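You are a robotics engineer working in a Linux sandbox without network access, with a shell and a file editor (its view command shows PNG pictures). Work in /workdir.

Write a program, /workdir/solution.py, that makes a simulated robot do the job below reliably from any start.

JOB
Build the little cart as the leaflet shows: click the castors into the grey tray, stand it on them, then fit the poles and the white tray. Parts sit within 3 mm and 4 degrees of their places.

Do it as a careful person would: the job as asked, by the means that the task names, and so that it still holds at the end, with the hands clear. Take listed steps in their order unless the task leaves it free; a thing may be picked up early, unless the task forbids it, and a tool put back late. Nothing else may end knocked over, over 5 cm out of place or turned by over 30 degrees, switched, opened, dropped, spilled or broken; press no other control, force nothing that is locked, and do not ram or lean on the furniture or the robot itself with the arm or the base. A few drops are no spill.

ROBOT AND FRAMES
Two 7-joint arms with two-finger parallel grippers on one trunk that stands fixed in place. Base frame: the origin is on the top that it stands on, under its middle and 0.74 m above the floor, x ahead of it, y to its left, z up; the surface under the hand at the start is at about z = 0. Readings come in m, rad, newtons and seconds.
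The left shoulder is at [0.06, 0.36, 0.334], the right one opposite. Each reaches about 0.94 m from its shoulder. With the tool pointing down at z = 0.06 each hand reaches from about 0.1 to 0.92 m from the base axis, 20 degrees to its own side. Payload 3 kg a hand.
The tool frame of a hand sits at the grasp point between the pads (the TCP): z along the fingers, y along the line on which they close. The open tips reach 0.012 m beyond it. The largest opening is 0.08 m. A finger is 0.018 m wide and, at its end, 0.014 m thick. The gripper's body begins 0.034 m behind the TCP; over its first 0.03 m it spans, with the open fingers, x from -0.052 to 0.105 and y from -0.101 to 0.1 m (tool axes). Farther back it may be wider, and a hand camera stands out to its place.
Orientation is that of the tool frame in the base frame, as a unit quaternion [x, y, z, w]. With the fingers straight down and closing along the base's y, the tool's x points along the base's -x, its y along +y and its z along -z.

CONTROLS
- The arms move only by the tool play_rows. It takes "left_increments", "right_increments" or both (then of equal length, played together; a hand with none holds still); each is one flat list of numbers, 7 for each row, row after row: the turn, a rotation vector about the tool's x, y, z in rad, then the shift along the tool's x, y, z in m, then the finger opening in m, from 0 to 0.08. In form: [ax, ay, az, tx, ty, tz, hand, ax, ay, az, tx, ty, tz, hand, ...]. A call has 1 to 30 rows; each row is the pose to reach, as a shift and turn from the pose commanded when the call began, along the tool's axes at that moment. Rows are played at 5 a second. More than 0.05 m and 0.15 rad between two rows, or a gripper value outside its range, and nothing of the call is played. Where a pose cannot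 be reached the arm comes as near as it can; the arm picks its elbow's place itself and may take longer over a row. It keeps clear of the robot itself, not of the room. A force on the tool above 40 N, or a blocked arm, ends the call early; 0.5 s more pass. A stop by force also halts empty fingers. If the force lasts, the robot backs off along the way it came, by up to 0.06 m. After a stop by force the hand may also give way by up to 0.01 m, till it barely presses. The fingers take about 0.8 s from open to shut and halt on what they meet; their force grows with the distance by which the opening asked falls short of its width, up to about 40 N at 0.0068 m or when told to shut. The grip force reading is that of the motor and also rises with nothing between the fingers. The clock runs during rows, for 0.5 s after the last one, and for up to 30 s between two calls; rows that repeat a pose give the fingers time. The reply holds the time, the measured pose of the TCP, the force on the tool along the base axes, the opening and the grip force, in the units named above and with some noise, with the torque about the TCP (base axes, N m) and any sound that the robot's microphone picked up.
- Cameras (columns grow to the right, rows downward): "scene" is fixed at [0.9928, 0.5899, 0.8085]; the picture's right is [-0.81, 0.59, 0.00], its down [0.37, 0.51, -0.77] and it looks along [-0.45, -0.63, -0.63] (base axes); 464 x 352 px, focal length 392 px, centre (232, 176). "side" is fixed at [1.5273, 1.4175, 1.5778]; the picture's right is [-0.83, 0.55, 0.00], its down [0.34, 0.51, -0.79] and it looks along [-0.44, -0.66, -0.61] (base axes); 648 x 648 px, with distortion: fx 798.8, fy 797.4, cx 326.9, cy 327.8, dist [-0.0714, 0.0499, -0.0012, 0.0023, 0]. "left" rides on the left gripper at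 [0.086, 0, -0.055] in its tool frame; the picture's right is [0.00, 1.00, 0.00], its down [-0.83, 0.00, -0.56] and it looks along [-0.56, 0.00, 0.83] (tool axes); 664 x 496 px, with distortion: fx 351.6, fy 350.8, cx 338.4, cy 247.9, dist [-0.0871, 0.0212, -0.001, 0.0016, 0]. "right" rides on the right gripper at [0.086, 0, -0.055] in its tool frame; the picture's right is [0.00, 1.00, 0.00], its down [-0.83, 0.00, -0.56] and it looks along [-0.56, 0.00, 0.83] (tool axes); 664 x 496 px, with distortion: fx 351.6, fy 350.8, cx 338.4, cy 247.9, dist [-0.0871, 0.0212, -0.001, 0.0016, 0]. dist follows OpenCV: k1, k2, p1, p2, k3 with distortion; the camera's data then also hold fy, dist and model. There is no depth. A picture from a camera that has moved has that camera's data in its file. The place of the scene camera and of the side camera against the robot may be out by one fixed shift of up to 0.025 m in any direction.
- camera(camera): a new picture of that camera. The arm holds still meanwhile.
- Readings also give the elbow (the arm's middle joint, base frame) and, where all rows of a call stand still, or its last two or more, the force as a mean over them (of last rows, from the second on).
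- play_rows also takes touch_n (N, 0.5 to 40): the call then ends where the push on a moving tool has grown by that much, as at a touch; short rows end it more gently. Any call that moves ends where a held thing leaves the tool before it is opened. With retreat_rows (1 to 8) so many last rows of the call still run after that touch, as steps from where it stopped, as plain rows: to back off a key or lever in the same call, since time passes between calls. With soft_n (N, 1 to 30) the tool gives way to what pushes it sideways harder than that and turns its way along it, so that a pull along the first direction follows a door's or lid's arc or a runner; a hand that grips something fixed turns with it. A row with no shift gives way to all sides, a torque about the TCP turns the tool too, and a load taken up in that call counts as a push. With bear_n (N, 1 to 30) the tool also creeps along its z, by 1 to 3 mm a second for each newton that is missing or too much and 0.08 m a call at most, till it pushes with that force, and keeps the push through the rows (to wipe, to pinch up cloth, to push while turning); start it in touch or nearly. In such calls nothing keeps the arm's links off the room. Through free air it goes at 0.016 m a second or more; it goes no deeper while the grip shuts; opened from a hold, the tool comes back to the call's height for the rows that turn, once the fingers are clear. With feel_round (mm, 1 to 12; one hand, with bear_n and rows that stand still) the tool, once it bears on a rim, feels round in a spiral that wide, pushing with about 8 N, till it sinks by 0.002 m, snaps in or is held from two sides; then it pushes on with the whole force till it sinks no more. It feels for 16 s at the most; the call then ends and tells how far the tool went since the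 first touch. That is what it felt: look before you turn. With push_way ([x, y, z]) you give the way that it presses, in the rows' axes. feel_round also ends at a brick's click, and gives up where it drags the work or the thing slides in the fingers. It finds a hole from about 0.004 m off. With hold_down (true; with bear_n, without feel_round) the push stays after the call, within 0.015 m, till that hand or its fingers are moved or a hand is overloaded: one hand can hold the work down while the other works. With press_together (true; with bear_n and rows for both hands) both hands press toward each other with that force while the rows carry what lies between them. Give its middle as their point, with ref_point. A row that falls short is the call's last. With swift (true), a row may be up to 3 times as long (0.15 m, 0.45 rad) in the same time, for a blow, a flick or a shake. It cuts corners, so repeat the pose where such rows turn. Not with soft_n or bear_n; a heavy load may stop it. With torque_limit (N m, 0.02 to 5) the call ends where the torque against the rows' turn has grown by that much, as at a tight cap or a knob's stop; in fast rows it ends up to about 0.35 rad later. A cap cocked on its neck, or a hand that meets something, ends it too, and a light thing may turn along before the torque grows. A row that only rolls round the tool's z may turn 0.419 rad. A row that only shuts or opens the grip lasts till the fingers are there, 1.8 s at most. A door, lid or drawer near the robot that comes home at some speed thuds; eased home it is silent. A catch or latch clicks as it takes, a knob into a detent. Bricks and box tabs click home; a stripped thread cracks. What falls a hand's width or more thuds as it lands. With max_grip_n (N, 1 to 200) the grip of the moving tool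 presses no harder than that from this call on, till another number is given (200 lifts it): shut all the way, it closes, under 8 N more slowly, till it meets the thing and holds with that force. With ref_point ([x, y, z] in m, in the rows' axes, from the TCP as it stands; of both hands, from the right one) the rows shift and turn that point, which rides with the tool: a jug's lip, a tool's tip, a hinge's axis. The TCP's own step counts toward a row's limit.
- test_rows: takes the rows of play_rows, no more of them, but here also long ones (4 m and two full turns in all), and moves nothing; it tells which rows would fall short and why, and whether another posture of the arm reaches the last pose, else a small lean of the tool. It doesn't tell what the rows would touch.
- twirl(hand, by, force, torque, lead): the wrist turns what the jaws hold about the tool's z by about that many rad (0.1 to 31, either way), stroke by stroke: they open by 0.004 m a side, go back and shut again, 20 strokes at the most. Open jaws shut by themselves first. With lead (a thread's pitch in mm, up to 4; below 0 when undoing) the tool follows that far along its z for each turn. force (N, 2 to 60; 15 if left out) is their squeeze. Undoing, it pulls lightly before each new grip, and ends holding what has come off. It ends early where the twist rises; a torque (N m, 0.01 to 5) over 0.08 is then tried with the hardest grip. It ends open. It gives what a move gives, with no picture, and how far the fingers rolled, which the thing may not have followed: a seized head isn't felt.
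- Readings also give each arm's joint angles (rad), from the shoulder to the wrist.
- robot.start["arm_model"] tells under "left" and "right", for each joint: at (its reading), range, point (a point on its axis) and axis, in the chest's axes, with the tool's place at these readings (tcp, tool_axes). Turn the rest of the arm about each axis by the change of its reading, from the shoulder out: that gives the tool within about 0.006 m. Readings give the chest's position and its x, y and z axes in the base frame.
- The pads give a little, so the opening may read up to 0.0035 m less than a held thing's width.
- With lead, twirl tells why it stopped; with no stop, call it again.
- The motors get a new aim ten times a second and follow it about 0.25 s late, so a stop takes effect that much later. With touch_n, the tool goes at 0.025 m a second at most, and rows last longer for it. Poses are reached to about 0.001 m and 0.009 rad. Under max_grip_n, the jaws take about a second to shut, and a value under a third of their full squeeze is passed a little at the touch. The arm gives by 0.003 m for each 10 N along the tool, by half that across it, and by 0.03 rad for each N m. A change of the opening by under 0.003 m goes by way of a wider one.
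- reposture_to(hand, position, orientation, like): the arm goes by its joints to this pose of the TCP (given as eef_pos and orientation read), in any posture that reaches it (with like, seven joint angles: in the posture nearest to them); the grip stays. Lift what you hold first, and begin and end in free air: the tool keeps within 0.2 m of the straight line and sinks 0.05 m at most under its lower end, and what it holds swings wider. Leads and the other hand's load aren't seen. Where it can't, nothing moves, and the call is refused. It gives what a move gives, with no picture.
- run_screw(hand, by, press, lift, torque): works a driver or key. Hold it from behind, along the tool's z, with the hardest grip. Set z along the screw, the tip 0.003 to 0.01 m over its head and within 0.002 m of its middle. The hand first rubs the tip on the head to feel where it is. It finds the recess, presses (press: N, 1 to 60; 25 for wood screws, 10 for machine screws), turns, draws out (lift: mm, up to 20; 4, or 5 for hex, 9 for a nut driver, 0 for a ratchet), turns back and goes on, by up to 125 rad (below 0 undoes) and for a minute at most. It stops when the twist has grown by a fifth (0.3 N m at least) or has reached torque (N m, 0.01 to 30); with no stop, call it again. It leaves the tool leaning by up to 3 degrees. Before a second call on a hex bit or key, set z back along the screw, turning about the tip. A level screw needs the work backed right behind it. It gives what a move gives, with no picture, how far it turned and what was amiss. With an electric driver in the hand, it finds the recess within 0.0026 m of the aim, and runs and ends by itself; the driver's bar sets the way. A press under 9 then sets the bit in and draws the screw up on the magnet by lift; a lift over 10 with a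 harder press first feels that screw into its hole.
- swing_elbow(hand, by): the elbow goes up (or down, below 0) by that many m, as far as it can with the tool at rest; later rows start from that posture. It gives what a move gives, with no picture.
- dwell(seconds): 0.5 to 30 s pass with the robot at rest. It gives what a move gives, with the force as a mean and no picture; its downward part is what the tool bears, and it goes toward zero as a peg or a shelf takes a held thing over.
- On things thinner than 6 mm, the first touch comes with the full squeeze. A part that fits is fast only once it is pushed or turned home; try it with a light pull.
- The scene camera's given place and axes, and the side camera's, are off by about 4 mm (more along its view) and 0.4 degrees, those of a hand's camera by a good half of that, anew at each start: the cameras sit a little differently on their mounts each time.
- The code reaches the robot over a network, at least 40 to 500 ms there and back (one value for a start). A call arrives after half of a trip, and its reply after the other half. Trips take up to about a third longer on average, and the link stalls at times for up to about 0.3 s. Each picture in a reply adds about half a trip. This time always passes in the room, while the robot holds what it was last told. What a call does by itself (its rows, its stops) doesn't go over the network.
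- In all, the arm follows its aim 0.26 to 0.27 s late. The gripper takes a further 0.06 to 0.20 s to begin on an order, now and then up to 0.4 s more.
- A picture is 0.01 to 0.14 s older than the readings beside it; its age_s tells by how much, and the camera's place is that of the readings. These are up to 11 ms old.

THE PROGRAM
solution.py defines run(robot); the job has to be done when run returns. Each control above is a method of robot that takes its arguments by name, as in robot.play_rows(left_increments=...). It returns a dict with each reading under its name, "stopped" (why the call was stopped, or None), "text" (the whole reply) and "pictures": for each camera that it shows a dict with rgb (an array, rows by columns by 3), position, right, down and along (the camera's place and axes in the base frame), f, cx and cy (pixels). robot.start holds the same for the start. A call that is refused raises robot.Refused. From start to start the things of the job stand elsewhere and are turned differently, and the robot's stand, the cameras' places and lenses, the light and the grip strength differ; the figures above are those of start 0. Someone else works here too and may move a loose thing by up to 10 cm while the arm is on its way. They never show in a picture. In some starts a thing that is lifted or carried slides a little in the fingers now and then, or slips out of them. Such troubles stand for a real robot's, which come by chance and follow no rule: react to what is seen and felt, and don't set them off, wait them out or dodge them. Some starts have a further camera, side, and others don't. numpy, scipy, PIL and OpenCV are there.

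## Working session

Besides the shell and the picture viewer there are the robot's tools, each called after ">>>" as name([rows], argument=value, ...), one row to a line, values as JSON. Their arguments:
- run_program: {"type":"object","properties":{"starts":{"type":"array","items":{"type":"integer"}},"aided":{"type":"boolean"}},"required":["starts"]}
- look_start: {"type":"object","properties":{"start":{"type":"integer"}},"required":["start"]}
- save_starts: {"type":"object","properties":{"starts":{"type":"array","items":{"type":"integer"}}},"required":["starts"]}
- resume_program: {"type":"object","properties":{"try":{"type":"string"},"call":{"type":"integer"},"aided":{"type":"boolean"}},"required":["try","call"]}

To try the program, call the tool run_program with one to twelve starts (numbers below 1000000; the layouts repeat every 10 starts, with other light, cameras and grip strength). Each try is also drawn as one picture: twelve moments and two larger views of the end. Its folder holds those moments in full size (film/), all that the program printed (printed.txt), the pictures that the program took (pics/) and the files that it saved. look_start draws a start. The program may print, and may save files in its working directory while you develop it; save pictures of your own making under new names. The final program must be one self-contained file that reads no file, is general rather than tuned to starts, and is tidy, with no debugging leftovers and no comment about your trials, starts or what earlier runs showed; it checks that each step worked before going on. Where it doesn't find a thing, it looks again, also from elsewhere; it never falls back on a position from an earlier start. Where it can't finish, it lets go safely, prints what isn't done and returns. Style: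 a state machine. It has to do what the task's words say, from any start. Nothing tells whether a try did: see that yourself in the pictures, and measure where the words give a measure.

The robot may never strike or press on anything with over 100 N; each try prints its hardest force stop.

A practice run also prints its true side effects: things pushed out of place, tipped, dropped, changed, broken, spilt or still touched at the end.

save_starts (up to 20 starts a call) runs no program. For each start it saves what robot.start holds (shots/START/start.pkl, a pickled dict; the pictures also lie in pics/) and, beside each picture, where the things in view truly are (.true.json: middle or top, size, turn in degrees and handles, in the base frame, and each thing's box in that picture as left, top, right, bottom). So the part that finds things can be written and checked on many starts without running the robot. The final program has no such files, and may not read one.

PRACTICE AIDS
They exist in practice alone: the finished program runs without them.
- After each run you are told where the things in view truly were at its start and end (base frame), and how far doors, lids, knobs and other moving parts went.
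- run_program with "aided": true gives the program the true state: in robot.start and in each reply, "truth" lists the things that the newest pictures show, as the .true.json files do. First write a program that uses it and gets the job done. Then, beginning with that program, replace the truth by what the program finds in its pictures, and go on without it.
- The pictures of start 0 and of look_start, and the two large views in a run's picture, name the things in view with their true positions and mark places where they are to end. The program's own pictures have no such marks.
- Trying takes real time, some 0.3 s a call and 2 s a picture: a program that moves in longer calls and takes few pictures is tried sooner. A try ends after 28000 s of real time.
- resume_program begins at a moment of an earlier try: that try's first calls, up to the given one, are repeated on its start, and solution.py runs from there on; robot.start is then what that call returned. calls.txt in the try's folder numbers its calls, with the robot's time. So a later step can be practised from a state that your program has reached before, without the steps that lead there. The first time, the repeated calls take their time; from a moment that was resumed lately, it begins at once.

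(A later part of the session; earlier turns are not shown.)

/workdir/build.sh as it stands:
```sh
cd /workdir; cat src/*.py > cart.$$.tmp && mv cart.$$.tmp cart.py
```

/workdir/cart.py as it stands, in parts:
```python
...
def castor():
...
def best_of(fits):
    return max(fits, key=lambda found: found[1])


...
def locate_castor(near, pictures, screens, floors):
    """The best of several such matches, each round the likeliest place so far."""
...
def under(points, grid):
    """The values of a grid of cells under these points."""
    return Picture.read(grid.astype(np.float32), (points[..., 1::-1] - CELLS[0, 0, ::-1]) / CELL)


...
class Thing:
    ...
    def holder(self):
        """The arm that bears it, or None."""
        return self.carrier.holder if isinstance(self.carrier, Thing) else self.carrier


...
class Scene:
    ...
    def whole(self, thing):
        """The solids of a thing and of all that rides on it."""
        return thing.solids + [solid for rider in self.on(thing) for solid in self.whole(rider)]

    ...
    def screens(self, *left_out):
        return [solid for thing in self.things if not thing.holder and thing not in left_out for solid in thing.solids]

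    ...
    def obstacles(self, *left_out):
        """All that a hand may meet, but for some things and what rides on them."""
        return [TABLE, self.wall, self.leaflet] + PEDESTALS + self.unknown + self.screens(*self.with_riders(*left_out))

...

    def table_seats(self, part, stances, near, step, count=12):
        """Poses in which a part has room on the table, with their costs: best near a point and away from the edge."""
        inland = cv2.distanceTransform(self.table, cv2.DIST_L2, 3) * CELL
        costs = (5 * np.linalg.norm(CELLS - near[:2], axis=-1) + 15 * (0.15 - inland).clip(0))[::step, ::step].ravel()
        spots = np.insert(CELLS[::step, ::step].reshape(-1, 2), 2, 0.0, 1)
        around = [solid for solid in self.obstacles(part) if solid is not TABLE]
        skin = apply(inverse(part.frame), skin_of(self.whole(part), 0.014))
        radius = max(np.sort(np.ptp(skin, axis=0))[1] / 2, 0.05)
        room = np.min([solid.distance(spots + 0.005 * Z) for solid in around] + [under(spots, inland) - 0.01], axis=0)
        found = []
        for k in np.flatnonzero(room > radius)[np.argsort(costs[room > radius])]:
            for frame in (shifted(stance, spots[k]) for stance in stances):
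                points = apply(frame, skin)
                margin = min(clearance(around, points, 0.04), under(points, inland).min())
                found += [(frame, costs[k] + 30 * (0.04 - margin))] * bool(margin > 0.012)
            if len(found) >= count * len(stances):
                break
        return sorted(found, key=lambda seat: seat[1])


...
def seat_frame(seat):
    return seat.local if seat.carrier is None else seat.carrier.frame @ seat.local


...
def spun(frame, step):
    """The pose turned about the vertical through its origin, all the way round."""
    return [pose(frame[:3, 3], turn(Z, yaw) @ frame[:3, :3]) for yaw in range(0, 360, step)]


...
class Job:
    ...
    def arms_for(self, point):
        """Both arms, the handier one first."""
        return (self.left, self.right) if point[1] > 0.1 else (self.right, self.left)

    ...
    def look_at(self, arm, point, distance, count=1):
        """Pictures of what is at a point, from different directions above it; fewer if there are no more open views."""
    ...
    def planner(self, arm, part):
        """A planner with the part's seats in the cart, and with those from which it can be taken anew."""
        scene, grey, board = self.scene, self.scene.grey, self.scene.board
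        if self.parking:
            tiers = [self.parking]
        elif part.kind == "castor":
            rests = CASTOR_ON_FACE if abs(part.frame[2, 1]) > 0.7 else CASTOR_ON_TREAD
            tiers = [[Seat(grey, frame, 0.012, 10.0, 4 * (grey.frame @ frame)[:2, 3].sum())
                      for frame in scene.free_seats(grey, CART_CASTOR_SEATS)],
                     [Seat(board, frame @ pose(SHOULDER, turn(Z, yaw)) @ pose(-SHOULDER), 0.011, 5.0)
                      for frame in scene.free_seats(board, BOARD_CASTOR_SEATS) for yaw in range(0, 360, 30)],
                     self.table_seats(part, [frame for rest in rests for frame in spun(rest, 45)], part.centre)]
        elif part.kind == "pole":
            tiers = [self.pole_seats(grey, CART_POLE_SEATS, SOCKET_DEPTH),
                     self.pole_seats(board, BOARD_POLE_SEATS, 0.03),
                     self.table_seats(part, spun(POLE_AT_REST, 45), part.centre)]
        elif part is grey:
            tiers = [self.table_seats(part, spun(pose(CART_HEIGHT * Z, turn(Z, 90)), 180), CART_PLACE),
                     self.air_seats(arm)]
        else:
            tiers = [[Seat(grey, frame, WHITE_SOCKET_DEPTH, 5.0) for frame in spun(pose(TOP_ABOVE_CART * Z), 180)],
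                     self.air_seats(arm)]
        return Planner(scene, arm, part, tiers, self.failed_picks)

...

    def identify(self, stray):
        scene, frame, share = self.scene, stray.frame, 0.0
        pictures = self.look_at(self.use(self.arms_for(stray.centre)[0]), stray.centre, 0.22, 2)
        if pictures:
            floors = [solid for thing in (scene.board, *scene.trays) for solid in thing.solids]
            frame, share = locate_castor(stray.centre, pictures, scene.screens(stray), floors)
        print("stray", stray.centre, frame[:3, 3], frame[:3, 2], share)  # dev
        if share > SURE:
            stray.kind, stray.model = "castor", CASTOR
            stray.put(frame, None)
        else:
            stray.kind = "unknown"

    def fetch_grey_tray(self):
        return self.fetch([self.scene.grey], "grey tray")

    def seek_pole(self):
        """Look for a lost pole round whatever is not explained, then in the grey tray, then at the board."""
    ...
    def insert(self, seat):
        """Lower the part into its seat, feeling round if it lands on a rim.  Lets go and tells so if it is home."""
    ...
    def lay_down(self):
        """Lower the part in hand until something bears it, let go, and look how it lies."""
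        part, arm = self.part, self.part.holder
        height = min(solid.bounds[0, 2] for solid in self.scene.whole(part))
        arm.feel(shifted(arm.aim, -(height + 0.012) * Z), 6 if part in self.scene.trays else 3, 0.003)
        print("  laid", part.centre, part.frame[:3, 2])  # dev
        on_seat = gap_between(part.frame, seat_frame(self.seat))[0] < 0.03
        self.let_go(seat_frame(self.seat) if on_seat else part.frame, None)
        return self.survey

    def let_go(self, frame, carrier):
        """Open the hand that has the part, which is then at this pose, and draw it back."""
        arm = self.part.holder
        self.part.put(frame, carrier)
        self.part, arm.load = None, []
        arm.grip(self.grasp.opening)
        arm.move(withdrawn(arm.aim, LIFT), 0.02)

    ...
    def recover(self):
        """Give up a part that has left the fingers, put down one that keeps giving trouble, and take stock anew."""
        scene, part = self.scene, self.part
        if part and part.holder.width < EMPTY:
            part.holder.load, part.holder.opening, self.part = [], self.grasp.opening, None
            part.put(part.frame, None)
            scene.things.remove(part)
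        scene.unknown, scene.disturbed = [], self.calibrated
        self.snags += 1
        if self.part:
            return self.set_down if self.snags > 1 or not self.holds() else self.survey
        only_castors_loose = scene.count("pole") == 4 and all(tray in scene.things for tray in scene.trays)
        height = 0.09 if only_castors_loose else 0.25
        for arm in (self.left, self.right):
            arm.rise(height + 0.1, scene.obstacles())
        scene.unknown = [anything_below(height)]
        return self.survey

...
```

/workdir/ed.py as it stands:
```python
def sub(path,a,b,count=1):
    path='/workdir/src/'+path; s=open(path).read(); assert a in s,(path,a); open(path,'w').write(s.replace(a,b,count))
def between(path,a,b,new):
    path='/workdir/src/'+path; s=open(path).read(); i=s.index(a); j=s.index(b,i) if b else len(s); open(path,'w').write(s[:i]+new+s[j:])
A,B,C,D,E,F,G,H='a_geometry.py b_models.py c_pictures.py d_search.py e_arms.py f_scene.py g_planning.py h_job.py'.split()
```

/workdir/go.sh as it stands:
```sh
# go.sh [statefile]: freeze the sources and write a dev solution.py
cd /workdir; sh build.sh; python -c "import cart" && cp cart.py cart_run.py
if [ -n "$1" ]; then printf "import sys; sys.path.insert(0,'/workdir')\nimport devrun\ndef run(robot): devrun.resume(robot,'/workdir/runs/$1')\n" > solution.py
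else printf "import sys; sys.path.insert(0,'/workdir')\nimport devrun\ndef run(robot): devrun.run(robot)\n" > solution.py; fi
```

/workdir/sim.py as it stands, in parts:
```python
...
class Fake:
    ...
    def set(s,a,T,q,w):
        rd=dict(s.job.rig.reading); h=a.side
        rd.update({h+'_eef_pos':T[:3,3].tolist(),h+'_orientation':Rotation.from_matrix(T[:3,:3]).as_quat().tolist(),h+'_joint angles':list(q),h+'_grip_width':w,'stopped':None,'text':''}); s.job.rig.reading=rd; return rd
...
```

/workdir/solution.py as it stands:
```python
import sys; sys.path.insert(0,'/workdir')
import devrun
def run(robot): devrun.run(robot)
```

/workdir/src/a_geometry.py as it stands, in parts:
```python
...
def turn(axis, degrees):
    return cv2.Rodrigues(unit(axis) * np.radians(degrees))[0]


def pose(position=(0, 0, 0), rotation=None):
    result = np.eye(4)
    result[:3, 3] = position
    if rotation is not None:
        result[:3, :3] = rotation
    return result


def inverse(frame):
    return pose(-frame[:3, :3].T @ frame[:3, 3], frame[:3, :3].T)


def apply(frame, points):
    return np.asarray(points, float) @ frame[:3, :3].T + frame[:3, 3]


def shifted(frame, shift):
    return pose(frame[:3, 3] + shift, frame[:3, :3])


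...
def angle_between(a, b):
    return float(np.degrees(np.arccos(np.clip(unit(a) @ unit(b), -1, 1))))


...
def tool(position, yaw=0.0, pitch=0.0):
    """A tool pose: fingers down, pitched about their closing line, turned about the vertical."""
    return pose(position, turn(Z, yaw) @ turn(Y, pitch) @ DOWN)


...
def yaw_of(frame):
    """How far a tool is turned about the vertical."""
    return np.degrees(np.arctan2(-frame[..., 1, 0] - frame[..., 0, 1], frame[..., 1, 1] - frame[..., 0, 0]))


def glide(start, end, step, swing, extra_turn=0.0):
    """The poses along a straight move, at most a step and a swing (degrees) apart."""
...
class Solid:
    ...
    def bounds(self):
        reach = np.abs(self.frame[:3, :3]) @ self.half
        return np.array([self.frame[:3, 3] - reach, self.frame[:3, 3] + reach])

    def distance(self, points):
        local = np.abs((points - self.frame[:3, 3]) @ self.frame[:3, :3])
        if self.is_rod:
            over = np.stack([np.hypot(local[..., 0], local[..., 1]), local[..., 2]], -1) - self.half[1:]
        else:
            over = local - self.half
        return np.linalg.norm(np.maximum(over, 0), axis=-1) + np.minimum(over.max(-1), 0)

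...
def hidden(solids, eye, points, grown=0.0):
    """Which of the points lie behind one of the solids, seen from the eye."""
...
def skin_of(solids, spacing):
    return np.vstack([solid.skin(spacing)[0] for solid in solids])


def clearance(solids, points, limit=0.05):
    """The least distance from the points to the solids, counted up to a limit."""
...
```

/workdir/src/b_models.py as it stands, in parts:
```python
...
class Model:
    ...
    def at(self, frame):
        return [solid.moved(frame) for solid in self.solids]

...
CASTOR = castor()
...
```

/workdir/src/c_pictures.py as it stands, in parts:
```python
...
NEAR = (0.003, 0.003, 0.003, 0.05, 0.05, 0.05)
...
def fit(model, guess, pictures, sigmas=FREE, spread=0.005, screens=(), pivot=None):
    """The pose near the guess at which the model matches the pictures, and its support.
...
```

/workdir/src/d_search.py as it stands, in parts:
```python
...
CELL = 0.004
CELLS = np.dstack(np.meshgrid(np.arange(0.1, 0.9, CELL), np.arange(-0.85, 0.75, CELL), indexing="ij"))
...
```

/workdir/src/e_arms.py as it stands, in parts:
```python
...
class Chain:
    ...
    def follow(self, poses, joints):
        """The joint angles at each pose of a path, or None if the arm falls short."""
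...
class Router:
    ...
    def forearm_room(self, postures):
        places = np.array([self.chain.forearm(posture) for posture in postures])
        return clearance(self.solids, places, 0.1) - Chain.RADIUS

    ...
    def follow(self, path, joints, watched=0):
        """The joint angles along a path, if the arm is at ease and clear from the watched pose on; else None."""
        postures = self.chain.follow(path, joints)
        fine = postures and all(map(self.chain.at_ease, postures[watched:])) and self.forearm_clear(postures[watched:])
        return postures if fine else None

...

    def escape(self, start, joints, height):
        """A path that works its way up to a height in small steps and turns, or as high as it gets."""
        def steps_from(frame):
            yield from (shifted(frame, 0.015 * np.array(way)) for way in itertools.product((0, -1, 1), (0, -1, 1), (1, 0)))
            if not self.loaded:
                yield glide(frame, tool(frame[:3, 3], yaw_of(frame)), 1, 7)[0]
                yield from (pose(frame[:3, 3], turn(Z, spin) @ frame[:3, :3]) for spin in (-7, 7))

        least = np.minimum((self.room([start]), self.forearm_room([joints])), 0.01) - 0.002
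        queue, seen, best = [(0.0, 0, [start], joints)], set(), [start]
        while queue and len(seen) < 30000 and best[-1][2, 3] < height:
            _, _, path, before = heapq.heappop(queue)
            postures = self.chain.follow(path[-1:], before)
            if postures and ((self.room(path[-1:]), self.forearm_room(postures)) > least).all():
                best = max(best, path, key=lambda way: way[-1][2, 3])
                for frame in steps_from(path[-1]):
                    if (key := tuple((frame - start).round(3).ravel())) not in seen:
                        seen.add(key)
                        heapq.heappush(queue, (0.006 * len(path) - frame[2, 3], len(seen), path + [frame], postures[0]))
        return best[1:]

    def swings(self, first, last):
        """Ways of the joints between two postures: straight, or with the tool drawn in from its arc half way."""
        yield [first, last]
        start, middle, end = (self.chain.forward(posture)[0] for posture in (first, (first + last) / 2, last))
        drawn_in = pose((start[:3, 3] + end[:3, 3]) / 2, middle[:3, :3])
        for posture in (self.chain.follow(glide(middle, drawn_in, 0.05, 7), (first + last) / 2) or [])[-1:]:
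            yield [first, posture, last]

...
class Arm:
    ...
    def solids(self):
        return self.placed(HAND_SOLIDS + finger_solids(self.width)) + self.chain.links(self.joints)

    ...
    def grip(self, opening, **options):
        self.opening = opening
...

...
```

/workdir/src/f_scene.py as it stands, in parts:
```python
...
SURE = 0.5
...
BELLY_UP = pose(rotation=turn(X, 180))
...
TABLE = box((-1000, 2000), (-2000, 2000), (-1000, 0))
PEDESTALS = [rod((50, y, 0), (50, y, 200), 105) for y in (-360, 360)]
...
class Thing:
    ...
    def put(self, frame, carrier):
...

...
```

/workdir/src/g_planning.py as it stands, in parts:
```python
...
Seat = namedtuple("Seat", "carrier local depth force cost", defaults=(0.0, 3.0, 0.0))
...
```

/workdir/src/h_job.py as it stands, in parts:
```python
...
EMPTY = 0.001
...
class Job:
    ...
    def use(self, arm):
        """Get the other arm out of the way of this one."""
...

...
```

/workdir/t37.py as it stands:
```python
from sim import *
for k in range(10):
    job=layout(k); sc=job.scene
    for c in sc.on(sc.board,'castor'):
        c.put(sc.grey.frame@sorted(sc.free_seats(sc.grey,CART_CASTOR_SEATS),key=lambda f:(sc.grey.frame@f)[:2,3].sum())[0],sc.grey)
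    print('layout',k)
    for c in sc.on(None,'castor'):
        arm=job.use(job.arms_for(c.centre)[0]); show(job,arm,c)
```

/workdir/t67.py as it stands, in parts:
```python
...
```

```bash
cd /workdir; cat > /tmp/e.py <<'E'
import sys; sys.path.insert(0,'/workdir')
from ed import *
between(E,'    def escape(self','    def swings(self','''    def small_steps(self, frame):
        """The poses beside and above a pose; for an empty hand also straighter and turned ones."""
        steps = [shifted(frame, 0.012 * np.array(way)) for way in itertools.product((0, -1, 1), (0, -1, 1), (1, 0))]
        turns = [pose(frame[:3, 3], turn(Z, spin) @ frame[:3, :3]) for spin in (-6, 6)]
        return steps if self.loaded else steps + glide(frame, tool(frame[:3, 3], yaw_of(frame)), 1, 6)[:1] + turns

    def escape(self, start, joints, height):
        """A path that works its way up to a height, or as high as it gets, and gives up no room that it has won."""
        queue, seen, best = [(0.0, 0, [start], joints, -np.inf)], set(), [start]
        while queue and len(seen) < 20000 and best[-1][2, 3] < height:
            _, _, path, before, least = heapq.heappop(queue)
            postures = self.chain.follow(path[-1:], before)
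            rooms = postures and np.minimum((self.room(path[-1:]), self.forearm_room(postures)), 0.014)
            if postures and (rooms > least).all():
                best, least = max(best, path, key=lambda way: way[-1][2, 3]), np.maximum(least, rooms - 0.002)
                for frame in self.small_steps(path[-1]):
                    key, rank = tuple((frame - start).round(3).ravel()), 0.004 * len(path) - frame[2, 3]
                    if key not in seen:
                        seen.add(key)
                        heapq.heappush(queue, (rank, len(seen), path + [frame], postures[0], least))
        return best[1:]

''')
between(F,'    def table_seats(self','','''    def run_off(self, centre, axle, solids):
        """The risk that a thing rolls off the table once it is set going, unless one of the solids stops it."""
        ways = np.array([turn(Z, yaw) @ np.cross(axle, Z) for yaw in (-20, 0, 20, 160, 180, 200)])
        distances = np.arange(0.01, 0.6, 0.01)
        runs = distances[-1] * under(centre + distances[:, None, None] * ways, self.table).mean(0)
        return np.mean(np.exp(-runs / 0.25) * ~hidden(solids, centre, centre + (runs[:, None] + 0.03) * ways))

    def table_seats(self, part, stances, near, step, count=12):
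        """Poses in which a part has room on the table, with their costs.

        They are best near a point, away from the table's edge and the shoulders, and where the part can't roll far.
        """
        inland = cv2.distanceTransform(self.table, cv2.DIST_L2, 3) * CELL
        spots = np.insert(CELLS[::step, ::step].reshape(-1, 2), 2, 0.0, 1)
        costs = (5 * np.linalg.norm(spots[:, :2] - near[:2], axis=1) + 15 * (0.15 - under(spots, inland)).clip(0)
                 + sum(40 * (0.27 - pedestal.distance(spots)).clip(0) for pedestal in PEDESTALS))
        around = [solid for solid in self.obstacles(part) if solid is not TABLE]
        skin = apply(inverse(part.frame), skin_of(self.whole(part), 0.014))
        radius = max(np.sort(np.ptp(skin, axis=0))[1] / 2, 0.05)
        room = np.min([solid.distance(spots + 0.005 * Z) for solid in around] + [under(spots, inland) - 0.01], axis=0)
        axle, found = {"castor": Y, "pole": Z}.get(part.kind), []
        for k in np.flatnonzero(room > radius)[np.argsort(costs[room > radius])]:
            for frame in (shifted(stance, spots[k]) for stance in stances):
                points = apply(frame, skin)
                margin = min(clearance(around, points, 0.04), under(points, inland).min())
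                if margin > 0.012:
                    risk = 0.0 if axle is None else self.run_off(frame[:3, 3], frame[:3, :3] @ axle, around)
                    found.append((frame, costs[k] + 30 * (0.04 - margin) + 20 * risk))
            if len(found) >= count * len(stances):
                break
        return sorted(found, key=lambda seat: seat[1])


''')
sub(H,'        if part and part.holder.width < EMPTY:','        if part and part.holder.grip(0.0) < EMPTY:')
E
python /tmp/e.py; python t67.py | cut -c1-400; time python t37.py
```

```text
rest 
0.05917978286743164 [([0.28, -0.562, 0.066], 90), ([0.292, -0.574, 0.078], 90), ([0.304, -0.574, 0.09], 90), ([0.316, -0.574, 0.102], 90), ([0.316, -0.574, 0.114], 90), ([0.316, -0.574, 0.126], 90), ([0.316, -0.574, 0.138], 90), ([0.316, -0.574, 0.15], 90), ([0.316, -0.574, 0.162], 90), ([0.316, -0.574, 0.174], 90), ([0.316, -0.574, 0.186], 90), ([0.316, -0.574, 0.198], 90)]
0.0672292709350586 [([0.28, -0.562, 0.066], 90), ([0.292, -0.574, 0.078], 90), ([0.304, -0.574, 0.09], 90), ([0.316, -0.574, 0.102], 90), ([0.316, -0.574, 0.114], 90), ([0.316, -0.574, 0.126], 90), ([0.316, -0.574, 0.138], 90), ([0.316, -0.574, 0.15], 90), ([0.316, -0.574, 0.162], 90), ([0.316, -0.574, 0.174], 90), ([0.316, -0.574, 0.186], 90), ([0.316, -0.574, 0.198], 90), ([0.316, -0.574, 0.21],
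True
True
layout 0
right castor [ 0.5575 -0.5259  0.0202] [ 0.8777 -0.4699  0.094 ] time 0.3 5.6 [1, 48, 192] 271
   tilts 15 15 yaws -28 -135 (0.044, 0.036, 1.0) seat None [ 0.58   -0.55    0.0225] [-0.7044 -0.7044  0.0872]
layout 1
right castor [ 0.328  -0.5223  0.021 ] [-0.9929  0.1068  0.0533] time 0.3 8.5 [2, 48, 192] 288
   tilts 3 5 yaws -6 -45 (0.056, 0.036, 0.3) seat None [ 0.58   -0.55    0.0225] [-0.7044  0.7044  0.0872]
right castor [ 0.7082 -0.1946  0.019 ] [0.1057 0.9713 0.2132] time 0.3 0.1 [2, 48, 192] 289
   tilts 32 70 yaws 84 180 (0.044, 0.036, 3.0) seat grey tray [0.5679 0.0297 0.0692] [ 0.0001  0.0006 -1.    ]
layout 2
layout 3
right castor [ 0.3343 -0.3587  0.0222] [-0.6956  0.0948 -0.7122] time 0.3 11.1 [2, 48, 192] 257
   tilts 20 20 yaws 172 -180 (np.float64(0.058), np.float64(0.04370017308525566), 6) seat None [ 0.34   -0.07    0.0225] [-0.7071  0.     -0.7071]
right castor [ 0.5422 -0.6092  0.0198] [ 0.5592 -0.8254  0.0775] time 0.3 5.4 [2, 48, 192] 275
   tilts 4 5 yaws -56 -90 (0.056, 0.036, 0.3) seat None [ 0.64   -0.61    0.0225] [-0.     -0.9962  0.0872]
layout 4
layout 5
right castor [ 0.4463 -0.5003  0.0317] [-0.0347 -0.4631 -0.8856] time 0.3 0.2 [2, 48, 207] 255
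   tilts 22 50 yaws 86 180 (0.056, 0.036, 0.3) seat grey tray [0.5271 0.043  0.0692] [ 0.0004 -0.0006 -1.    ]
right castor [ 0.6937 -0.416   0.0196] [-0.0099 -0.9945  0.1042] time 0.3 6.9 [2, 48, 206] 291
   tilts 6 5 yaws -91 -90 (0.044, 0.036, 1.0) seat None [ 0.64   -0.61    0.0225] [-0.     -0.9962  0.0872]
layout 6
right castor [ 0.3716 -0.6096  0.0202] [-0.7327 -0.6765  0.0736] time 0.3 6.2 [1, 48, 192] 271
   tilts 24 25 yaws 43 90 (0.056, 0.036, 0.3) seat None [ 0.64   -0.61    0.0225] [-0.     -0.9962  0.0872]
layout 7
right castor [ 0.5797 -0.3332  0.0206] [-0.9734  0.1345  0.1857] time 0.3 0.2 [2, 48, 192] 273
   tilts 31 70 yaws 172 178 (0.044, 0.036, 3.0) seat grey tray [ 0.5424 -0.0042  0.0685] [-0.0006 -0.0002 -1.    ]
right castor [ 0.4493 -0.5488  0.0306] [-0.0591 -0.4651 -0.8833] time 0.3 0.2 [2, 48, 192] 255
   tilts 22 50 yaws 83 178 (0.056, 0.036, 0.3) seat grey tray [ 0.5424 -0.0042  0.0685] [-0.0006 -0.0002 -1.    ]
layout 8
right castor [ 0.5514 -0.5496  0.0199] [ 0.8719 -0.4784  0.1043] time 0.3 6.0 [1, 48, 192] 282
   tilts 14 15 yaws -29 -90 (0.056, 0.036, 0.3) seat None [ 0.64   -0.55    0.0225] [-0.     -0.9962  0.0872]
layout 9
right castor [ 0.3731 -0.5931  0.0196] [-0.7328 -0.6484  0.2064] time 0.3 6.6 [1, 48, 192] 277
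real	1m1.368s
user	1m1.160s
sys	0m0.208s
```

```bash
cd /workdir; cat > /tmp/e.py <<'E'
import sys; sys.path.insert(0,'/workdir')
from ed import *
sub(F,'''        inland = cv2.distanceTransform(self.table, cv2.DIST_L2, 3) * CELL
''','''        walled = CELLS[..., 1] < self.wall.bounds[1, 1] + 0.03
        inland = cv2.distanceTransform(self.table | walled, cv2.DIST_L2, 3) * CELL
''')
sub(F,'15 * (0.15 - under(spots, inland)).clip(0)','25 * (0.18 - under(spots, inland)).clip(0)')
sub(F,'''    def run_off(self''','''    def belly_seats(self, castor, stances):
        """Poses in which a castor has room between the ribs of the upturned grey tray, which keep it from rolling."""
        grey = self.grey
        if angle_between(grey.frame[:3, 2], -Z) > 3:
            return []
        around = self.screens(castor, grey) + grey.solids[1:]
        frames = [grey.frame @ pose([x, 0, -0.028]) @ BELLY_UP @ shifted(stance, -0.008 * stance[1, 2] * Y)
                  for x in (0, -0.055, 0.055) for stance in stances if abs(stance[1, 1]) < 0.1]
        return [frame for frame in frames if clearance(around, skin_of(CASTOR.at(frame), 0.008)) > 0.005]

    def run_off(self''')
sub(H,'''            tiers = [[Seat(grey, frame, 0.012, 10.0,''','''            stances = [frame for rest in rests for frame in spun(rest, 45)]
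            tiers = [[Seat(grey, frame, 0.012, 10.0,''')
sub(H,'''                     self.table_seats(part, [frame for rest in rests for frame in spun(rest, 45)], part.centre)]
''','''                     [Seat(None, frame) for frame in scene.belly_seats(part, stances)]
                     + self.table_seats(part, stances, part.centre)]
''')
between(H,'    def identify(self','    def fetch_grey_tray','''    def identify(self, stray):
        """Look closely at a loose thing, and enter how it lies if it is a castor.  Tells whether it is."""
        scene, frame, share = self.scene, stray.frame, 0.0
        pictures = self.look_at(self.use(self.arms_for(stray.centre)[0]), stray.centre, 0.22, 2)
        if pictures:
            floors = [solid for thing in (scene.board, *scene.trays) for solid in thing.solids]
            frame, share = best_of([locate_castor(stray.centre, pictures, scene.screens(stray), floors),
                                    fit(CASTOR, stray.frame, pictures, NEAR, 0.004, scene.screens(stray))])
        print("stray", stray.centre, frame[:3, 3], frame[:3, 2], share)  # dev
        if share > SURE:
            stray.kind, stray.model = "castor", CASTOR
            stray.put(frame, None)
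        else:
            stray.kind = "unknown"
        return share > SURE

''')
sub(H,'''        self.let_go(seat_frame(self.seat) if on_seat else part.frame, None)
        return self.survey
''','''        self.let_go(seat_frame(self.seat) if on_seat else part.frame, None)
        return self.decide if part.kind == "castor" and not self.snags and self.identify(part) else self.survey
''')
E
python /tmp/e.py; time python t37.py
```

```text
layout 0
right castor [ 0.5575 -0.5259  0.0202] [ 0.8777 -0.4699  0.094 ] time 0.3 4.9 [1, 48, 204] 271
   tilts 15 15 yaws -28 174 (0.044, 0.036, 1.0) seat None [ 0.4724 -0.0181  0.0508] [-0.9901  0.109   0.0879]
layout 1
right castor [ 0.328  -0.5223  0.021 ] [-0.9929  0.1068  0.0533] time 0.3 13.4 [2, 48, 204] 288
   tilts 3 5 yaws -6 0 (0.056, 0.036, 0.3) seat None [ 0.5079 -0.0933  0.0511] [-0.9962  0.0002  0.087 ]
right castor [ 0.7082 -0.1946  0.019 ] [0.1057 0.9713 0.2132] time 0.3 0.1 [2, 48, 204] 289
   tilts 32 70 yaws 84 180 (0.044, 0.036, 3.0) seat grey tray [0.5679 0.0297 0.0692] [ 0.0001  0.0006 -1.    ]
layout 2
layout 3
right castor [ 0.3343 -0.3587  0.0222] [-0.6956  0.0948 -0.7122] time 0.4 13.0 [2, 48, 219] 257
   tilts 20 20 yaws 172 -180 (np.float64(0.058), np.float64(0.04370017308525566), 6) seat None [ 0.4946 -0.0311  0.0506] [-0.708  -0.0002 -0.7062]
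right castor [ 0.5422 -0.6092  0.0198] [ 0.5592 -0.8254  0.0775] time 0.3 5.8 [2, 48, 204] 275
   tilts 34 35 yaws 124 -180 (0.056, 0.036, 0.3) seat None [ 0.481  -0.0312  0.0507] [0.9963 0.0015 0.0859]
layout 4
layout 5
right castor [ 0.4463 -0.5003  0.0317] [-0.0347 -0.4631 -0.8856] time 0.3 0.2 [2, 48, 217] 255
   tilts 22 50 yaws 86 180 (0.056, 0.036, 0.3) seat grey tray [0.5271 0.043  0.0692] [ 0.0004 -0.0006 -1.    ]
right castor [ 0.6937 -0.416   0.0196] [-0.0099 -0.9945  0.1042] time 0.3 6.3 [2, 48, 215] 291
   tilts 4 5 yaws 89 0 (0.044, 0.036, 1.0) seat None [ 0.467  -0.025   0.0512] [-0.9962  0.0006  0.0867]
layout 6
right castor [ 0.3716 -0.6096  0.0202] [-0.7327 -0.6765  0.0736] time 0.3 6.5 [1, 48, 204] 271
   tilts 24 25 yaws 43 0 (0.056, 0.036, 0.3) seat None [ 0.5089 -0.0369  0.0506] [-0.9962 -0.0003  0.0869]
layout 7
right castor [ 0.5797 -0.3332  0.0206] [-0.9734  0.1345  0.1857] time 0.3 0.2 [2, 48, 204] 273
   tilts 31 70 yaws 172 178 (0.044, 0.036, 3.0) seat grey tray [ 0.5424 -0.0042  0.0685] [-0.0006 -0.0002 -1.    ]
right castor [ 0.4493 -0.5488  0.0306] [-0.0591 -0.4651 -0.8833] time 0.3 0.2 [2, 48, 204] 255
   tilts 22 50 yaws 83 178 (0.056, 0.036, 0.3) seat grey tray [ 0.5424 -0.0042  0.0685] [-0.0006 -0.0002 -1.    ]
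layout 8
right castor [ 0.5514 -0.5496  0.0199] [ 0.8719 -0.4784  0.1043] time 0.3 4.7 [1, 48, 204] 282
   tilts 14 15 yaws -29 178 (0.056, 0.036, 0.3) seat None [ 0.4799 -0.0205  0.0507] [-0.9954  0.0414  0.0863]
layout 9
right castor [ 0.3731 -0.5931  0.0196] [-0.7328 -0.6484  0.2064] time 0.3 5.3 [1, 48, 204] 277
   tilts 22 15 yaws 42 -3 (0.056, 0.036, 0.3) seat None [ 0.4832 -0.0776  0.0504] [-0.995   0.0485  0.0868]
real	1m4.824s
user	1m4.735s
sys	0m0.077s
```

```bash
cd /workdir; echo '{"all":{"until":"fetch_grey_tray"}}' > drops; sh go.sh
```

```text
(no output)
```

>>> run_program(starts=[41,43,49,45])

```text
start 41: the program ran to its end; ended at 468 s after 197 calls; force stops 1, the hardest at 40 N; side effects: none; picture: runs/038_start41/film.png
truly, at the start (base frame, m): grey cart tray middle [0.5, -0.093, 0.021], turned 90.0 degrees; cart pole middle [0.465, -0.443, 0.099], turned 0.0 degrees; cart pole middle [0.465, -0.363, 0.099], turned 0.0 degrees; cart pole middle [0.395, -0.443, 0.099], turned 0.0 degrees; cart pole middle [0.395, -0.363, 0.099], turned 0.0 degrees; white cart tray middle [0.497, 0.303, 0.021], turned 136.0 degrees; castor middle [0.615, -0.443, 0.043], turned 90.0 degrees; castor middle [0.709, -0.186, 0.021], turned -6.0 degrees; castor middle [0.535, -0.443, 0.043], turned 90.0 degrees; castor middle [0.319, -0.521, 0.021], turned 83.0 degrees; cart parts board middle [0.51, -0.403, 0.02], turned 90.0 degrees; cart leaflet middle [0.17, -0.068, 0.133], turned 86.0 degrees
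truly, at the end (base frame, m): grey cart tray middle [0.499, -0.093, 0.021], turned 89.0 degrees; cart pole middle [0.465, -0.443, 0.099], turned 0.0 degrees; cart pole middle [0.465, -0.363, 0.099], turned 0.0 degrees; cart pole middle [0.395, -0.443, 0.099], turned 0.0 degrees; cart pole middle [0.395, -0.363, 0.099], turned 0.0 degrees; white cart tray middle [0.497, 0.303, 0.021], turned 136.0 degrees; castor middle [0.41, -0.215, 0.06], turned 90.0 degrees; castor middle [0.413, 0.031, 0.06], turned 89.0 degrees; castor middle [0.566, -0.217, 0.06], turned 89.0 degrees; castor middle [0.569, 0.029, 0.06], turned 89.0 degrees; cart leaflet middle [0.17, -0.068, 0.133], turned 86.0 degrees; cart parts board middle [0.51, -0.403, 0.02], turned 90.0 degrees
fetch_castor: the right arm stopped: stopped in row 6 (right hand): the held thing left th; fetch_castor: no further castor is found; finish: stopped on purpose | t 467.6 calls 197

start 43: the program ran to its end; ended at 744 s after 294 calls; force stops 0; side effects: none; picture: runs/038_start43/film.png
truly, at the start (base frame, m): grey cart tray middle [0.489, -0.087, 0.021], turned 90.0 degrees; cart pole middle [0.465, -0.443, 0.099], turned 0.0 degrees; cart pole middle [0.465, -0.363, 0.099], turned 0.0 degrees; cart pole middle [0.395, -0.443, 0.099], turned 0.0 degrees; cart pole middle [0.395, -0.363, 0.099], turned 0.0 degrees; white cart tray middle [0.531, 0.264, 0.021], turned 124.0 degrees; castor middle [0.615, -0.443, 0.043], turned 90.0 degrees; castor middle [0.328, -0.358, 0.016], turned -99.0 degrees; castor middle [0.535, -0.443, 0.043], turned 90.0 degrees; castor middle [0.547, -0.617, 0.021], turned -146.0 degrees; cart parts board middle [0.51, -0.403, 0.02], turned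 90.0 degrees; cart leaflet middle [0.161, -0.069, 0.133], turned 89.0 degrees
truly, at the end (base frame, m): grey cart tray middle [0.491, -0.087, 0.021], turned 90.0 degrees; cart pole middle [0.465, -0.443, 0.099], turned 0.0 degrees; cart pole middle [0.465, -0.363, 0.099], turned 0.0 degrees; cart pole middle [0.395, -0.443, 0.099], turned 0.0 degrees; cart pole middle [0.395, -0.363, 0.099], turned 0.0 degrees; white cart tray middle [0.531, 0.264, 0.021], turned 124.0 degrees; castor middle [0.403, -0.21, 0.06], turned 91.0 degrees; castor middle [0.403, 0.036, 0.06], turned 90.0 degrees; castor middle [0.559, -0.21, 0.06], turned 90.0 degrees; castor middle [0.559, 0.036, 0.06], turned 90.0 degrees; cart leaflet middle [0.161, -0.069, 0.133], turned 89.0 degrees
place: the right arm stopped: stopped in row 1 (right hand): the held thing left the tool;; fetch_castor: the castor has slipped out of the fingers; finish: stopped on purpose | t 743.4 calls 294

start 49: the program ran to its end; ended at 307 s after 149 calls; force stops 0; side effects: none; picture: runs/038_start49/film.png
truly, at the start (base frame, m): grey cart tray middle [0.474, -0.077, 0.021], turned 87.0 degrees; cart pole middle [0.465, -0.443, 0.099], turned 0.0 degrees; cart pole middle [0.465, -0.363, 0.099], turned 0.0 degrees; cart pole middle [0.395, -0.443, 0.099], turned 0.0 degrees; cart pole middle [0.395, -0.363, 0.099], turned 0.0 degrees; white cart tray middle [0.513, 0.248, 0.021], turned -100.0 degrees; castor middle [0.615, -0.443, 0.043], turned 90.0 degrees; castor middle [0.615, -0.363, 0.043], turned 90.0 degrees; castor middle [0.535, -0.443, 0.043], turned 90.0 degrees; castor middle [0.366, -0.599, 0.021], turned 131.0 degrees; cart parts board middle [0.51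, -0.403, 0.02], turned 90.0 degrees
truly, at the end (base frame, m): grey cart tray middle [0.475, -0.079, 0.021], turned 87.0 degrees; cart pole middle [0.465, -0.443, 0.099], turned 0.0 degrees; cart pole middle [0.465, -0.363, 0.099], turned 0.0 degrees; cart pole middle [0.395, -0.443, 0.099], turned 0.0 degrees; cart pole middle [0.395, -0.363, 0.099], turned 0.0 degrees; white cart tray middle [0.513, 0.248, 0.021], turned -100.0 degrees; castor middle [0.536, -0.206, 0.06], turned 87.0 degrees; castor middle [0.38, -0.197, 0.06], turned 87.0 degrees; castor middle [0.395, 0.049, 0.06], turned 87.0 degrees; castor middle [0.55, 0.04, 0.06], turned 86.0 degrees; cart leaflet middle [0.186, -0.062, 0.133], turned 90.0 degrees
finish: stopped on purpose | t 306.9 calls 149

start 45: the program ran to its end; ended at 923 s after 378 calls; force stops 1, the hardest at 40 N; side effects: none; picture: runs/038_start45/film.png
truly, at the start (base frame, m): grey cart tray middle [0.459, -0.08, 0.021], turned 90.0 degrees; cart pole middle [0.465, -0.443, 0.099], turned 0.0 degrees; cart pole middle [0.465, -0.363, 0.099], turned 0.0 degrees; cart pole middle [0.395, -0.443, 0.099], turned 0.0 degrees; cart pole middle [0.395, -0.363, 0.099], turned 0.0 degrees; white cart tray middle [0.569, 0.298, 0.021], turned -114.0 degrees; castor middle [0.615, -0.443, 0.043], turned 90.0 degrees; castor middle [0.694, -0.425, 0.021], turned 179.0 degrees; castor middle [0.445, -0.504, 0.022], turned -2.0 degrees; castor middle [0.535, -0.363, 0.043], turned 90.0 degrees; cart parts board middle [0.51, -0.403, 0.02], turned 90.0 degrees; cart leaflet middle [0.185, -0.087, 0.133], turned 89.0 degrees
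truly, at the end (base frame, m): grey cart tray middle [0.461, -0.08, 0.021], turned 90.0 degrees; cart pole middle [0.465, -0.443, 0.099], turned 0.0 degrees; cart pole middle [0.465, -0.363, 0.099], turned 0.0 degrees; cart pole middle [0.395, -0.443, 0.099], turned 0.0 degrees; cart pole middle [0.395, -0.363, 0.099], turned 0.0 degrees; white cart tray middle [0.569, 0.298, 0.021], turned -114.0 degrees; castor middle [0.373, -0.203, 0.06], turned 90.0 degrees; castor middle [0.529, 0.043, 0.06], turned 90.0 degrees; castor middle [0.373, 0.043, 0.06], turned 90.0 degrees; castor middle [0.529, -0.203, 0.06], turned 90.0 degrees; cart leaflet middle [0.185, -0.087, 0.133], turned 89.0 degrees
place: it does not show how the castor lies in the fingers; place: it does not show how the castor lies in the fingers; place: it does not show how the castor lies in the fingers; place: it does not show how the castor lies in the fingers; place: it does not show how the castor lies in the fingers; place: it does not show how the castor lies in the fingers; place: it does not show how the castor lies in the fingers; finish: stopped on purpose | t 923.3 calls 378
```

```bash
cd /workdir; f(){ sed -n '/^stray/,$p' runs/$1/trace.txt | grep -v 'fit \(board\|white\|grey\|castor\)\|  miss\|== survey\|== recover\|== lay' | sed 's/stopped in row/row/; s/(right hand): the force on the tool changed by as mu./touch/' | cut -c1-200; }; f 038_start41; echo; f 038_start45
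```

```text
stray [ 0.6971 -0.1963  0.0205] [ 0.7072 -0.1951  0.0196] [0.1093 0.9708 0.2134] 0.6667673243079354
stray [ 0.3246 -0.5208  0.0205] [ 0.3269 -0.5225  0.021 ] [-0.9899  0.1217  0.0723] 0.7655412539179228
plan right castor [ 0.3269 -0.5225  0.021 ] tilts 19 20 (np.float64(0.059), np.float64(0.044734640250934), 6, True) [ 0.5089 -0.0387  0.052 ]
== place call 80 pic 26 t 202 real 191 cpu 32
  [82] play_ r 211.5 {'touch_n': 3} row 12 touch[0.5104, -0.0384, 0.0533] F [-0.1, 0.2, 0.7] [-0.02, -0.02, -0.05] g 0.0357 
  laid [ 0.5092 -0.0385  0.0497] [-0.9954  0.0085  0.0951]
stray [ 0.5089 -0.0387  0.052 ] [ 0.5087 -0.0392  0.0505] [-0.9392 -0.3132  0.1407] 0.5975045941165316
== fetch_castor call 88 pic 28 t 219 real 214 cpu 37
plan right castor [ 0.5087 -0.0392  0.0505] tilts 38 60 (0.056, 0.036, 2.3, False) [0.5698 0.0287 0.0698]
  [97] play_ r 243.7  row 6 (right hand): the held thing left the tool; the comma [0.5093, -0.0383, 0.0962] F [0.8, 0.2, 0.3] [-0.01, 0.01, -0.01] g 0.0 
fetch_castor: the right arm stopped: row 6 (right hand): the held thing left the tool; the commanded pose is now the measured one
    things boa@-[ 509. -404.   -0.] gre@-[499. -95.   0.] whi@-[496. 302.  41.] cas@gr cas@gr pol@bo pol@bo pol@bo pol@bo str@-[509. -41.  49.] str@-[ 697. -196.   20.]
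== fetch_castor call 112 pic 34 t 272 real 250 cpu 40
stray [ 0.6968 -0.1959  0.0205] [ 0.7088 -0.1949  0.0187] [0.09   0.9716 0.2189] 0.7322956090470513
stray [ 0.509  -0.0414  0.0493] [ 0.5108 -0.0399  0.0502] [-0.9333 -0.359  -0.0092] 0.4652935794945896
plan right castor [ 0.7088 -0.1949  0.0187] tilts 53 50 (0.044, 0.036, 1.0, False) [ 0.6326 -0.3598  0.0512]
== place call 137 pic 40 t 321 real 311 cpu 52
    hold 1 0.85 [ 0.8  0.3 -0.5] 0.3
  [146] play_ r 348.5 {'touch_n': 5.0} row 10 touch[0.6374, -0.3556, 0.0558] F [-0.3, 1.1, 0.0] [0.01, 0.0, 0.0] g 0.0353 
  high 0.4 False [-0.3  1.1  0. ]
== fetch_castor call 148 pic 42 t 351 real 350 cpu 53
plan right castor [ 0.6329 -0.3586  0.053 ] tilts 0 0 (0.056, 0.036, 0.0, False) [0.4124 0.0288 0.0692]
== place call 158 pic 44 t 374 real 367 cpu 54
    hold 1 0.89 [-1.   0.3  0.8] 0.8
  [164] play_ r 390.8 {'touch_n': 10.0}  [0.4119, 0.03, 0.0648] F [-1.5, -0.5, 4.3] [0.03, -0.07, -0.04] g 0.0356 ['heard: snap']
  high -0.5 True [-1.5 -0.5  4.3]
== fetch_castor call 166 pic 45 t 394 real 389 cpu 54
fetch_castor: no further castor is found
    things boa@-[ 508. -404.    1.] gre@-[499. -94.   1.] whi@-[496. 302.  41.] cas@gr cas@gr cas@gr pol@bo pol@bo pol@bo pol@bo str@-[507. -41.  49.]
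== fetch_castor call 177 pic 49 t 419 real 408 cpu 56
stray [ 0.5068 -0.0408  0.0495] [ 0.5092 -0.0373  0.0499] [-0.9444 -0.3248 -0.0521] 0.6104251349803472
plan right castor [ 0.5092 -0.0373  0.0499] tilts 47 40 (0.044, 0.036, 3.0, False) [0.5671 0.0285 0.0689]
== place call 190 pic 53 t 453 real 436 cpu 61
    hold 1 0.73 [ 2.7  0.5 -3.4] 5.5
    hold 4 0.73 [ 2.7  0.5 -3.4] 5.5
    hold 36 0.88 [ 0.   0.2 -0.5] 5.8
  [195] play_ r 464.8 {'touch_n': 10.0} row 10 touch[0.5635, 0.0294, 0.0732] F [0.9, -0.7, 0.4] [0.04, -0.05, 0.06] g 0.0352 ['heard: snap']
  high 0.2 True [ 0.9 -0.7  0.4]
finish: stopped on purpose

stray [ 0.6918 -0.4195  0.0205] [ 0.6941 -0.4157  0.0198] [-0.011  -0.9944  0.1055] 0.8545868422969878
stray [ 0.4443 -0.5012  0.0238] [ 0.4462 -0.4995  0.0315] [-0.0453 -0.4569 -0.8884] 0.8011816906577867
plan right castor [ 0.4462 -0.4995  0.0315] tilts 23 50 (0.056, 0.036, 0.3, False) [0.5269 0.043  0.0701]
== place call 80 pic 26 t 180 real 159 cpu 16
    hold 1 0.54 [-0.1 -0.2 -0.2] 1.7
    hold 4 0.54 [-0.1 -0.2 -0.2] 1.7
    hold 36 0.53 [-0.1 -0.3 -0.2] 1.7
place: it does not show how the castor lies in the fingers
    things boa@-[ 511. -400.   -0.] gre@-[460. -80.  -0.] whi@-[571. 298.  40.] cas@gr cas@gr cas@ri pol@bo pol@bo pol@bo pol@bo str@-[ 684. -396.   20.] str@-[ 432. -425.   59.] str@-[ 484. -424.   5
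== place call 94 pic 32 t 220 real 217 cpu 23
    hold 1 0.53 [ 0.   0.2 -0. ] 1.0
    hold 4 0.53 [ 0.   0.2 -0. ] 1.0
    hold 36 0.54 [-0.   0.2 -0. ] 0.9
place: it does not show how the castor lies in the fingers
== set_down call 102 pic 35 t 242 real 243 cpu 28
  [105] play_ r 254.9 {'touch_n': 3} row 10 touch[0.5217, 0.1104, 0.0246] F [0.5, -0.5, 0.8] [-0.02, 0.03, -0.03] g 0.0353 
  laid [0.5213 0.1102 0.0235] [-0.5348 -0.5466 -0.6443]
    things boa@-[ 511. -403.    0.] gre@-[460. -79.   0.] whi@-[570. 298.  41.] cas@gr cas@gr pol@bo pol@bo pol@bo pol@bo str@-[519. 107.  21.] str@-[ 689. -419.   20.]
== fetch_castor call 118 pic 39 t 282 real 288 cpu 30
stray [ 0.689  -0.4193  0.0205] [ 0.695  -0.4156  0.0199] [-0.0359 -0.995   0.0937] 0.786270426668268
stray [0.5191 0.1074 0.0205] [0.5216 0.1087 0.0209] [-0.4808 -0.5187 -0.7069] 0.765242874549739
plan left castor [0.5216 0.1087 0.0209] tilts 15 30 (0.056, 0.036, 0.3, False) [0.3715 0.0433 0.0687]
== place call 146 pic 45 t 337 real 348 cpu 36
    hold 1 0.83 [-0.4 -0.1  0.2] 0.4
  [152] play_ l 352.8 {'touch_n': 10.0} row 11 (left hand): the force on the tool changed by as muc [0.3731, 0.0427, 0.071] F [-0.8, 0.1, 0.8] [-0.01, -0.06, 0.0] g 0.0357 ['heard: snap']
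  high -0.2 True [-0.8  0.1  0.8]
== fetch_castor call 154 pic 46 t 356 real 367 cpu 37
plan right castor [ 0.695  -0.4156  0.0199] tilts 5 5 (0.044, 0.036, 1.0, False) [ 0.4674 -0.0252  0.0504]
== place call 164 pic 48 t 388 real 396 cpu 42
  [166] play_ r 395.4 {'touch_n': 3} row 10 touch[0.4676, -0.0274, 0.0556] F [0.0, 0.8, 0.3] [0.0, 0.03, 0.0] g 0.0354 
  laid [ 0.4677 -0.0268  0.051 ] [-0.9963 -0.0068  0.0854]
stray [ 0.4674 -0.0252  0.0504] [ 0.4679 -0.0269  0.0501] [-0.9955 -0.0013  0.0946] 0.7752310125571704
== fetch_castor call 172 pic 50 t 403 real 412 cpu 44
plan right castor [ 0.4679 -0.0269  0.0501] tilts 45 50 (0.056, 0.036, 2.3, False) [0.5272 0.043  0.0685]
== place call 181 pic 52 t 424 real 428 cpu 45
    hold 1 0.54 [-0.7 -0.3 -0.4] 2.4
    hold 4 0.53 [-0.6 -0.1 -0.5] 1.8
    hold 36 0.65 [-3.   0.   2.1] 15.6
== place call 192 pic 55 t 442 real 452 cpu 49
    hold 1 0.52 [ 2.5 -0.  -2.9] 2.2
    hold 4 0.52 [ 2.5 -0.  -2.9] 2.2
    hold 36 0.52 [ 2.5 -0.2 -2.9] 2.3
place: it does not show how the castor lies in the fingers
    things boa@-[ 511. -402.   -1.] gre@-[462. -80.  -1.] whi@-[570. 298.  40.] cas@gr cas@gr pol@bo cas@gr cas@ri pol@bo pol@bo pol@bo str@-[ 426. -425.   59.] str@-[ 387. -569.   20.] str@-[ 483. -4
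== place call 207 pic 61 t 485 real 504 cpu 55
    hold 1 0.49 [ 2.7 -0.1 -2.8] 2.5
    hold 4 0.49 [ 2.7 -0.1 -2.8] 2.5
    hold 36 0.5 [ 2.6 -0.3 -2.8] 2.4
place: it does not show how the castor lies in the fingers
== set_down call 215 pic 64 t 508 real 531 cpu 60
  [218] play_ r 520.6 {'touch_n': 3} row 10 touch[0.5176, 0.1066, 0.0354] F [-0.1, -0.4, 0.0] [0.01, 0.0, 0.02] g 0.0355 
  laid [0.521  0.1093 0.0324] [ 0.6393  0.6478 -0.4142]
    things boa@-[ 511. -403.    1.] gre@-[461. -79.   0.] whi@-[570. 298.  41.] cas@gr cas@gr cas@gr pol@bo pol@bo pol@bo pol@bo str@-[522. 113.  20.]
== fetch_castor call 235 pic 68 t 551 real 569 cpu 61
stray [0.5216 0.1127 0.0205] [0.5211 0.109  0.0184] [0.7141 0.6934 0.0961] 0.7963186458280569
plan left castor [0.5211 0.109  0.0184] tilts 5 5 (0.056, 0.036, 0.3, False) [ 0.4692 -0.0245  0.0506]
== place call 249 pic 72 t 590 real 607 cpu 70
  [252] play_ l 603.1 {'touch_n': 3} row 11 (left hand): the force on the tool changed by as muc [0.4672, -0.0247, 0.0511] F [0.3, 0.7, 1.3] [-0.01, 0.02, 0.01] g 0.0354 
  laid [ 0.4688 -0.0242  0.0486] [-0.996  -0.0002  0.0892]
stray [ 0.4692 -0.0245  0.0506] [ 0.4691 -0.0241  0.0503] [-0.996  -0.0093  0.0889] 0.736306391743049
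== fetch_castor call 261 pic 74 t 626 real 646 cpu 75
plan right castor [ 0.4691 -0.0241  0.0503] tilts 45 50 (0.056, 0.036, 2.3, False) [0.5292 0.0435 0.0687]
== place call 269 pic 76 t 648 real 666 cpu 76
    hold 1 0.57 [-0.1 -0.5 -0.2] 0.6
    hold 4 0.58 [-0.1 -0.5 -0.2] 0.7
    hold 36 0.58 [-0.1 -0.5 -0.2] 0.7
place: it does not show how the castor lies in the fingers
    things boa@-[ 511. -395.    1.] gre@-[462. -80.   0.] whi@-[571. 298.  41.] cas@gr cas@gr cas@gr pol@bo cas@ri pol@bo pol@bo str@-[ 344. -509.   23.] str@-[ 424. -426.   60.] str@-[ 396. -372.   6
== place call 286 pic 81 t 687 real 719 cpu 82
    hold 1 0.53 [-0.1 -0.4 -0.2] 2.0
    hold 4 0.53 [-0.1 -0.4 -0.2] 2.0
    hold 36 0.56 [ 0.  -0.2 -0.3] 0.8
place: it does not show how the castor lies in the fingers
== set_down call 294 pic 84 t 711 real 748 cpu 88
  [297] play_ r 723.6 {'touch_n': 3} row 10 touch[0.5193, 0.1095, 0.0381] F [0.2, 0.7, 0.2] [0.02, 0.03, -0.01] g 0.0353 
  laid [0.5198 0.1093 0.0357] [ 0.536   0.5392 -0.6496]
    things boa@-[ 511. -403.    1.] gre@-[461. -80.   1.] whi@-[570. 298.  41.] cas@gr cas@gr cas@gr pol@bo pol@bo pol@bo pol@bo str@-[518. 111.  20.]
== fetch_castor call 310 pic 88 t 751 real 786 cpu 90
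stray [0.5177 0.1106 0.0205] [0.5151 0.1068 0.0178] [0.712  0.6942 0.1055] 0.8077388952473946
plan left castor [0.5151 0.1068 0.0178] tilts 4 5 (0.056, 0.036, 0.3, False) [ 0.4693 -0.0246  0.051 ]
== place call 324 pic 92 t 790 real 823 cpu 98
  [327] play_ l 804.1 {'touch_n': 3} row 11 (left hand): the force on the tool changed by as muc [0.4696, -0.0249, 0.0519] F [-0.2, -1.6, 1.3] [0.01, -0.02, 0.01] g 0.0355 
  laid [ 0.4697 -0.0247  0.0497] [-0.9964  0.0019  0.0847]
stray [ 0.4693 -0.0246  0.051 ] [ 0.4694 -0.0243  0.0509] [-0.9968 -0.0082  0.0791] 0.7223275785418654
== fetch_castor call 339 pic 94 t 828 real 860 cpu 104
plan right castor [ 0.4694 -0.0243  0.0509] tilts 45 50 (0.056, 0.036, 2.3, False) [0.5294 0.0434 0.0691]
== place call 347 pic 96 t 850 real 879 cpu 105
    hold 1 0.57 [-0.4 -0.7  0.4] 1.2
    hold 4 0.57 [-0.4 -0.8  0.4] 1.1
    hold 36 0.57 [-0.4 -0.8  0.4] 1.2
place: it does not show how the castor lies in the fingers
    things boa@-[ 511. -402.   -0.] gre@-[462. -80.  -0.] whi@-[570. 298.  40.] cas@gr cas@gr cas@gr pol@bo cas@ri pol@bo pol@bo pol@bo str@-[ 424. -432.   59.] str@-[ 483. -452.   59.]
== place call 366 pic 102 t 892 real 934 cpu 111
    hold 1 0.53 [-0.9 -0.6 -1.1] 1.9
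    hold 4 0.55 [-0.2 -0.3  0.4] 0.4
    hold 36 0.62 [-2.9 -0.1  1.4] 3.3
  [376] play_ r 920.5 {'touch_n': 10.0} row 11 touch[0.5279, 0.0429, 0.0718] F [-0.5, 0.6, 0.1] [-0.04, -0.3, 0.03] g 0.0355 ['heard: snap']
  high -0.4 True [-0.5  0.6  0.1]
finish: stopped on purpose
```

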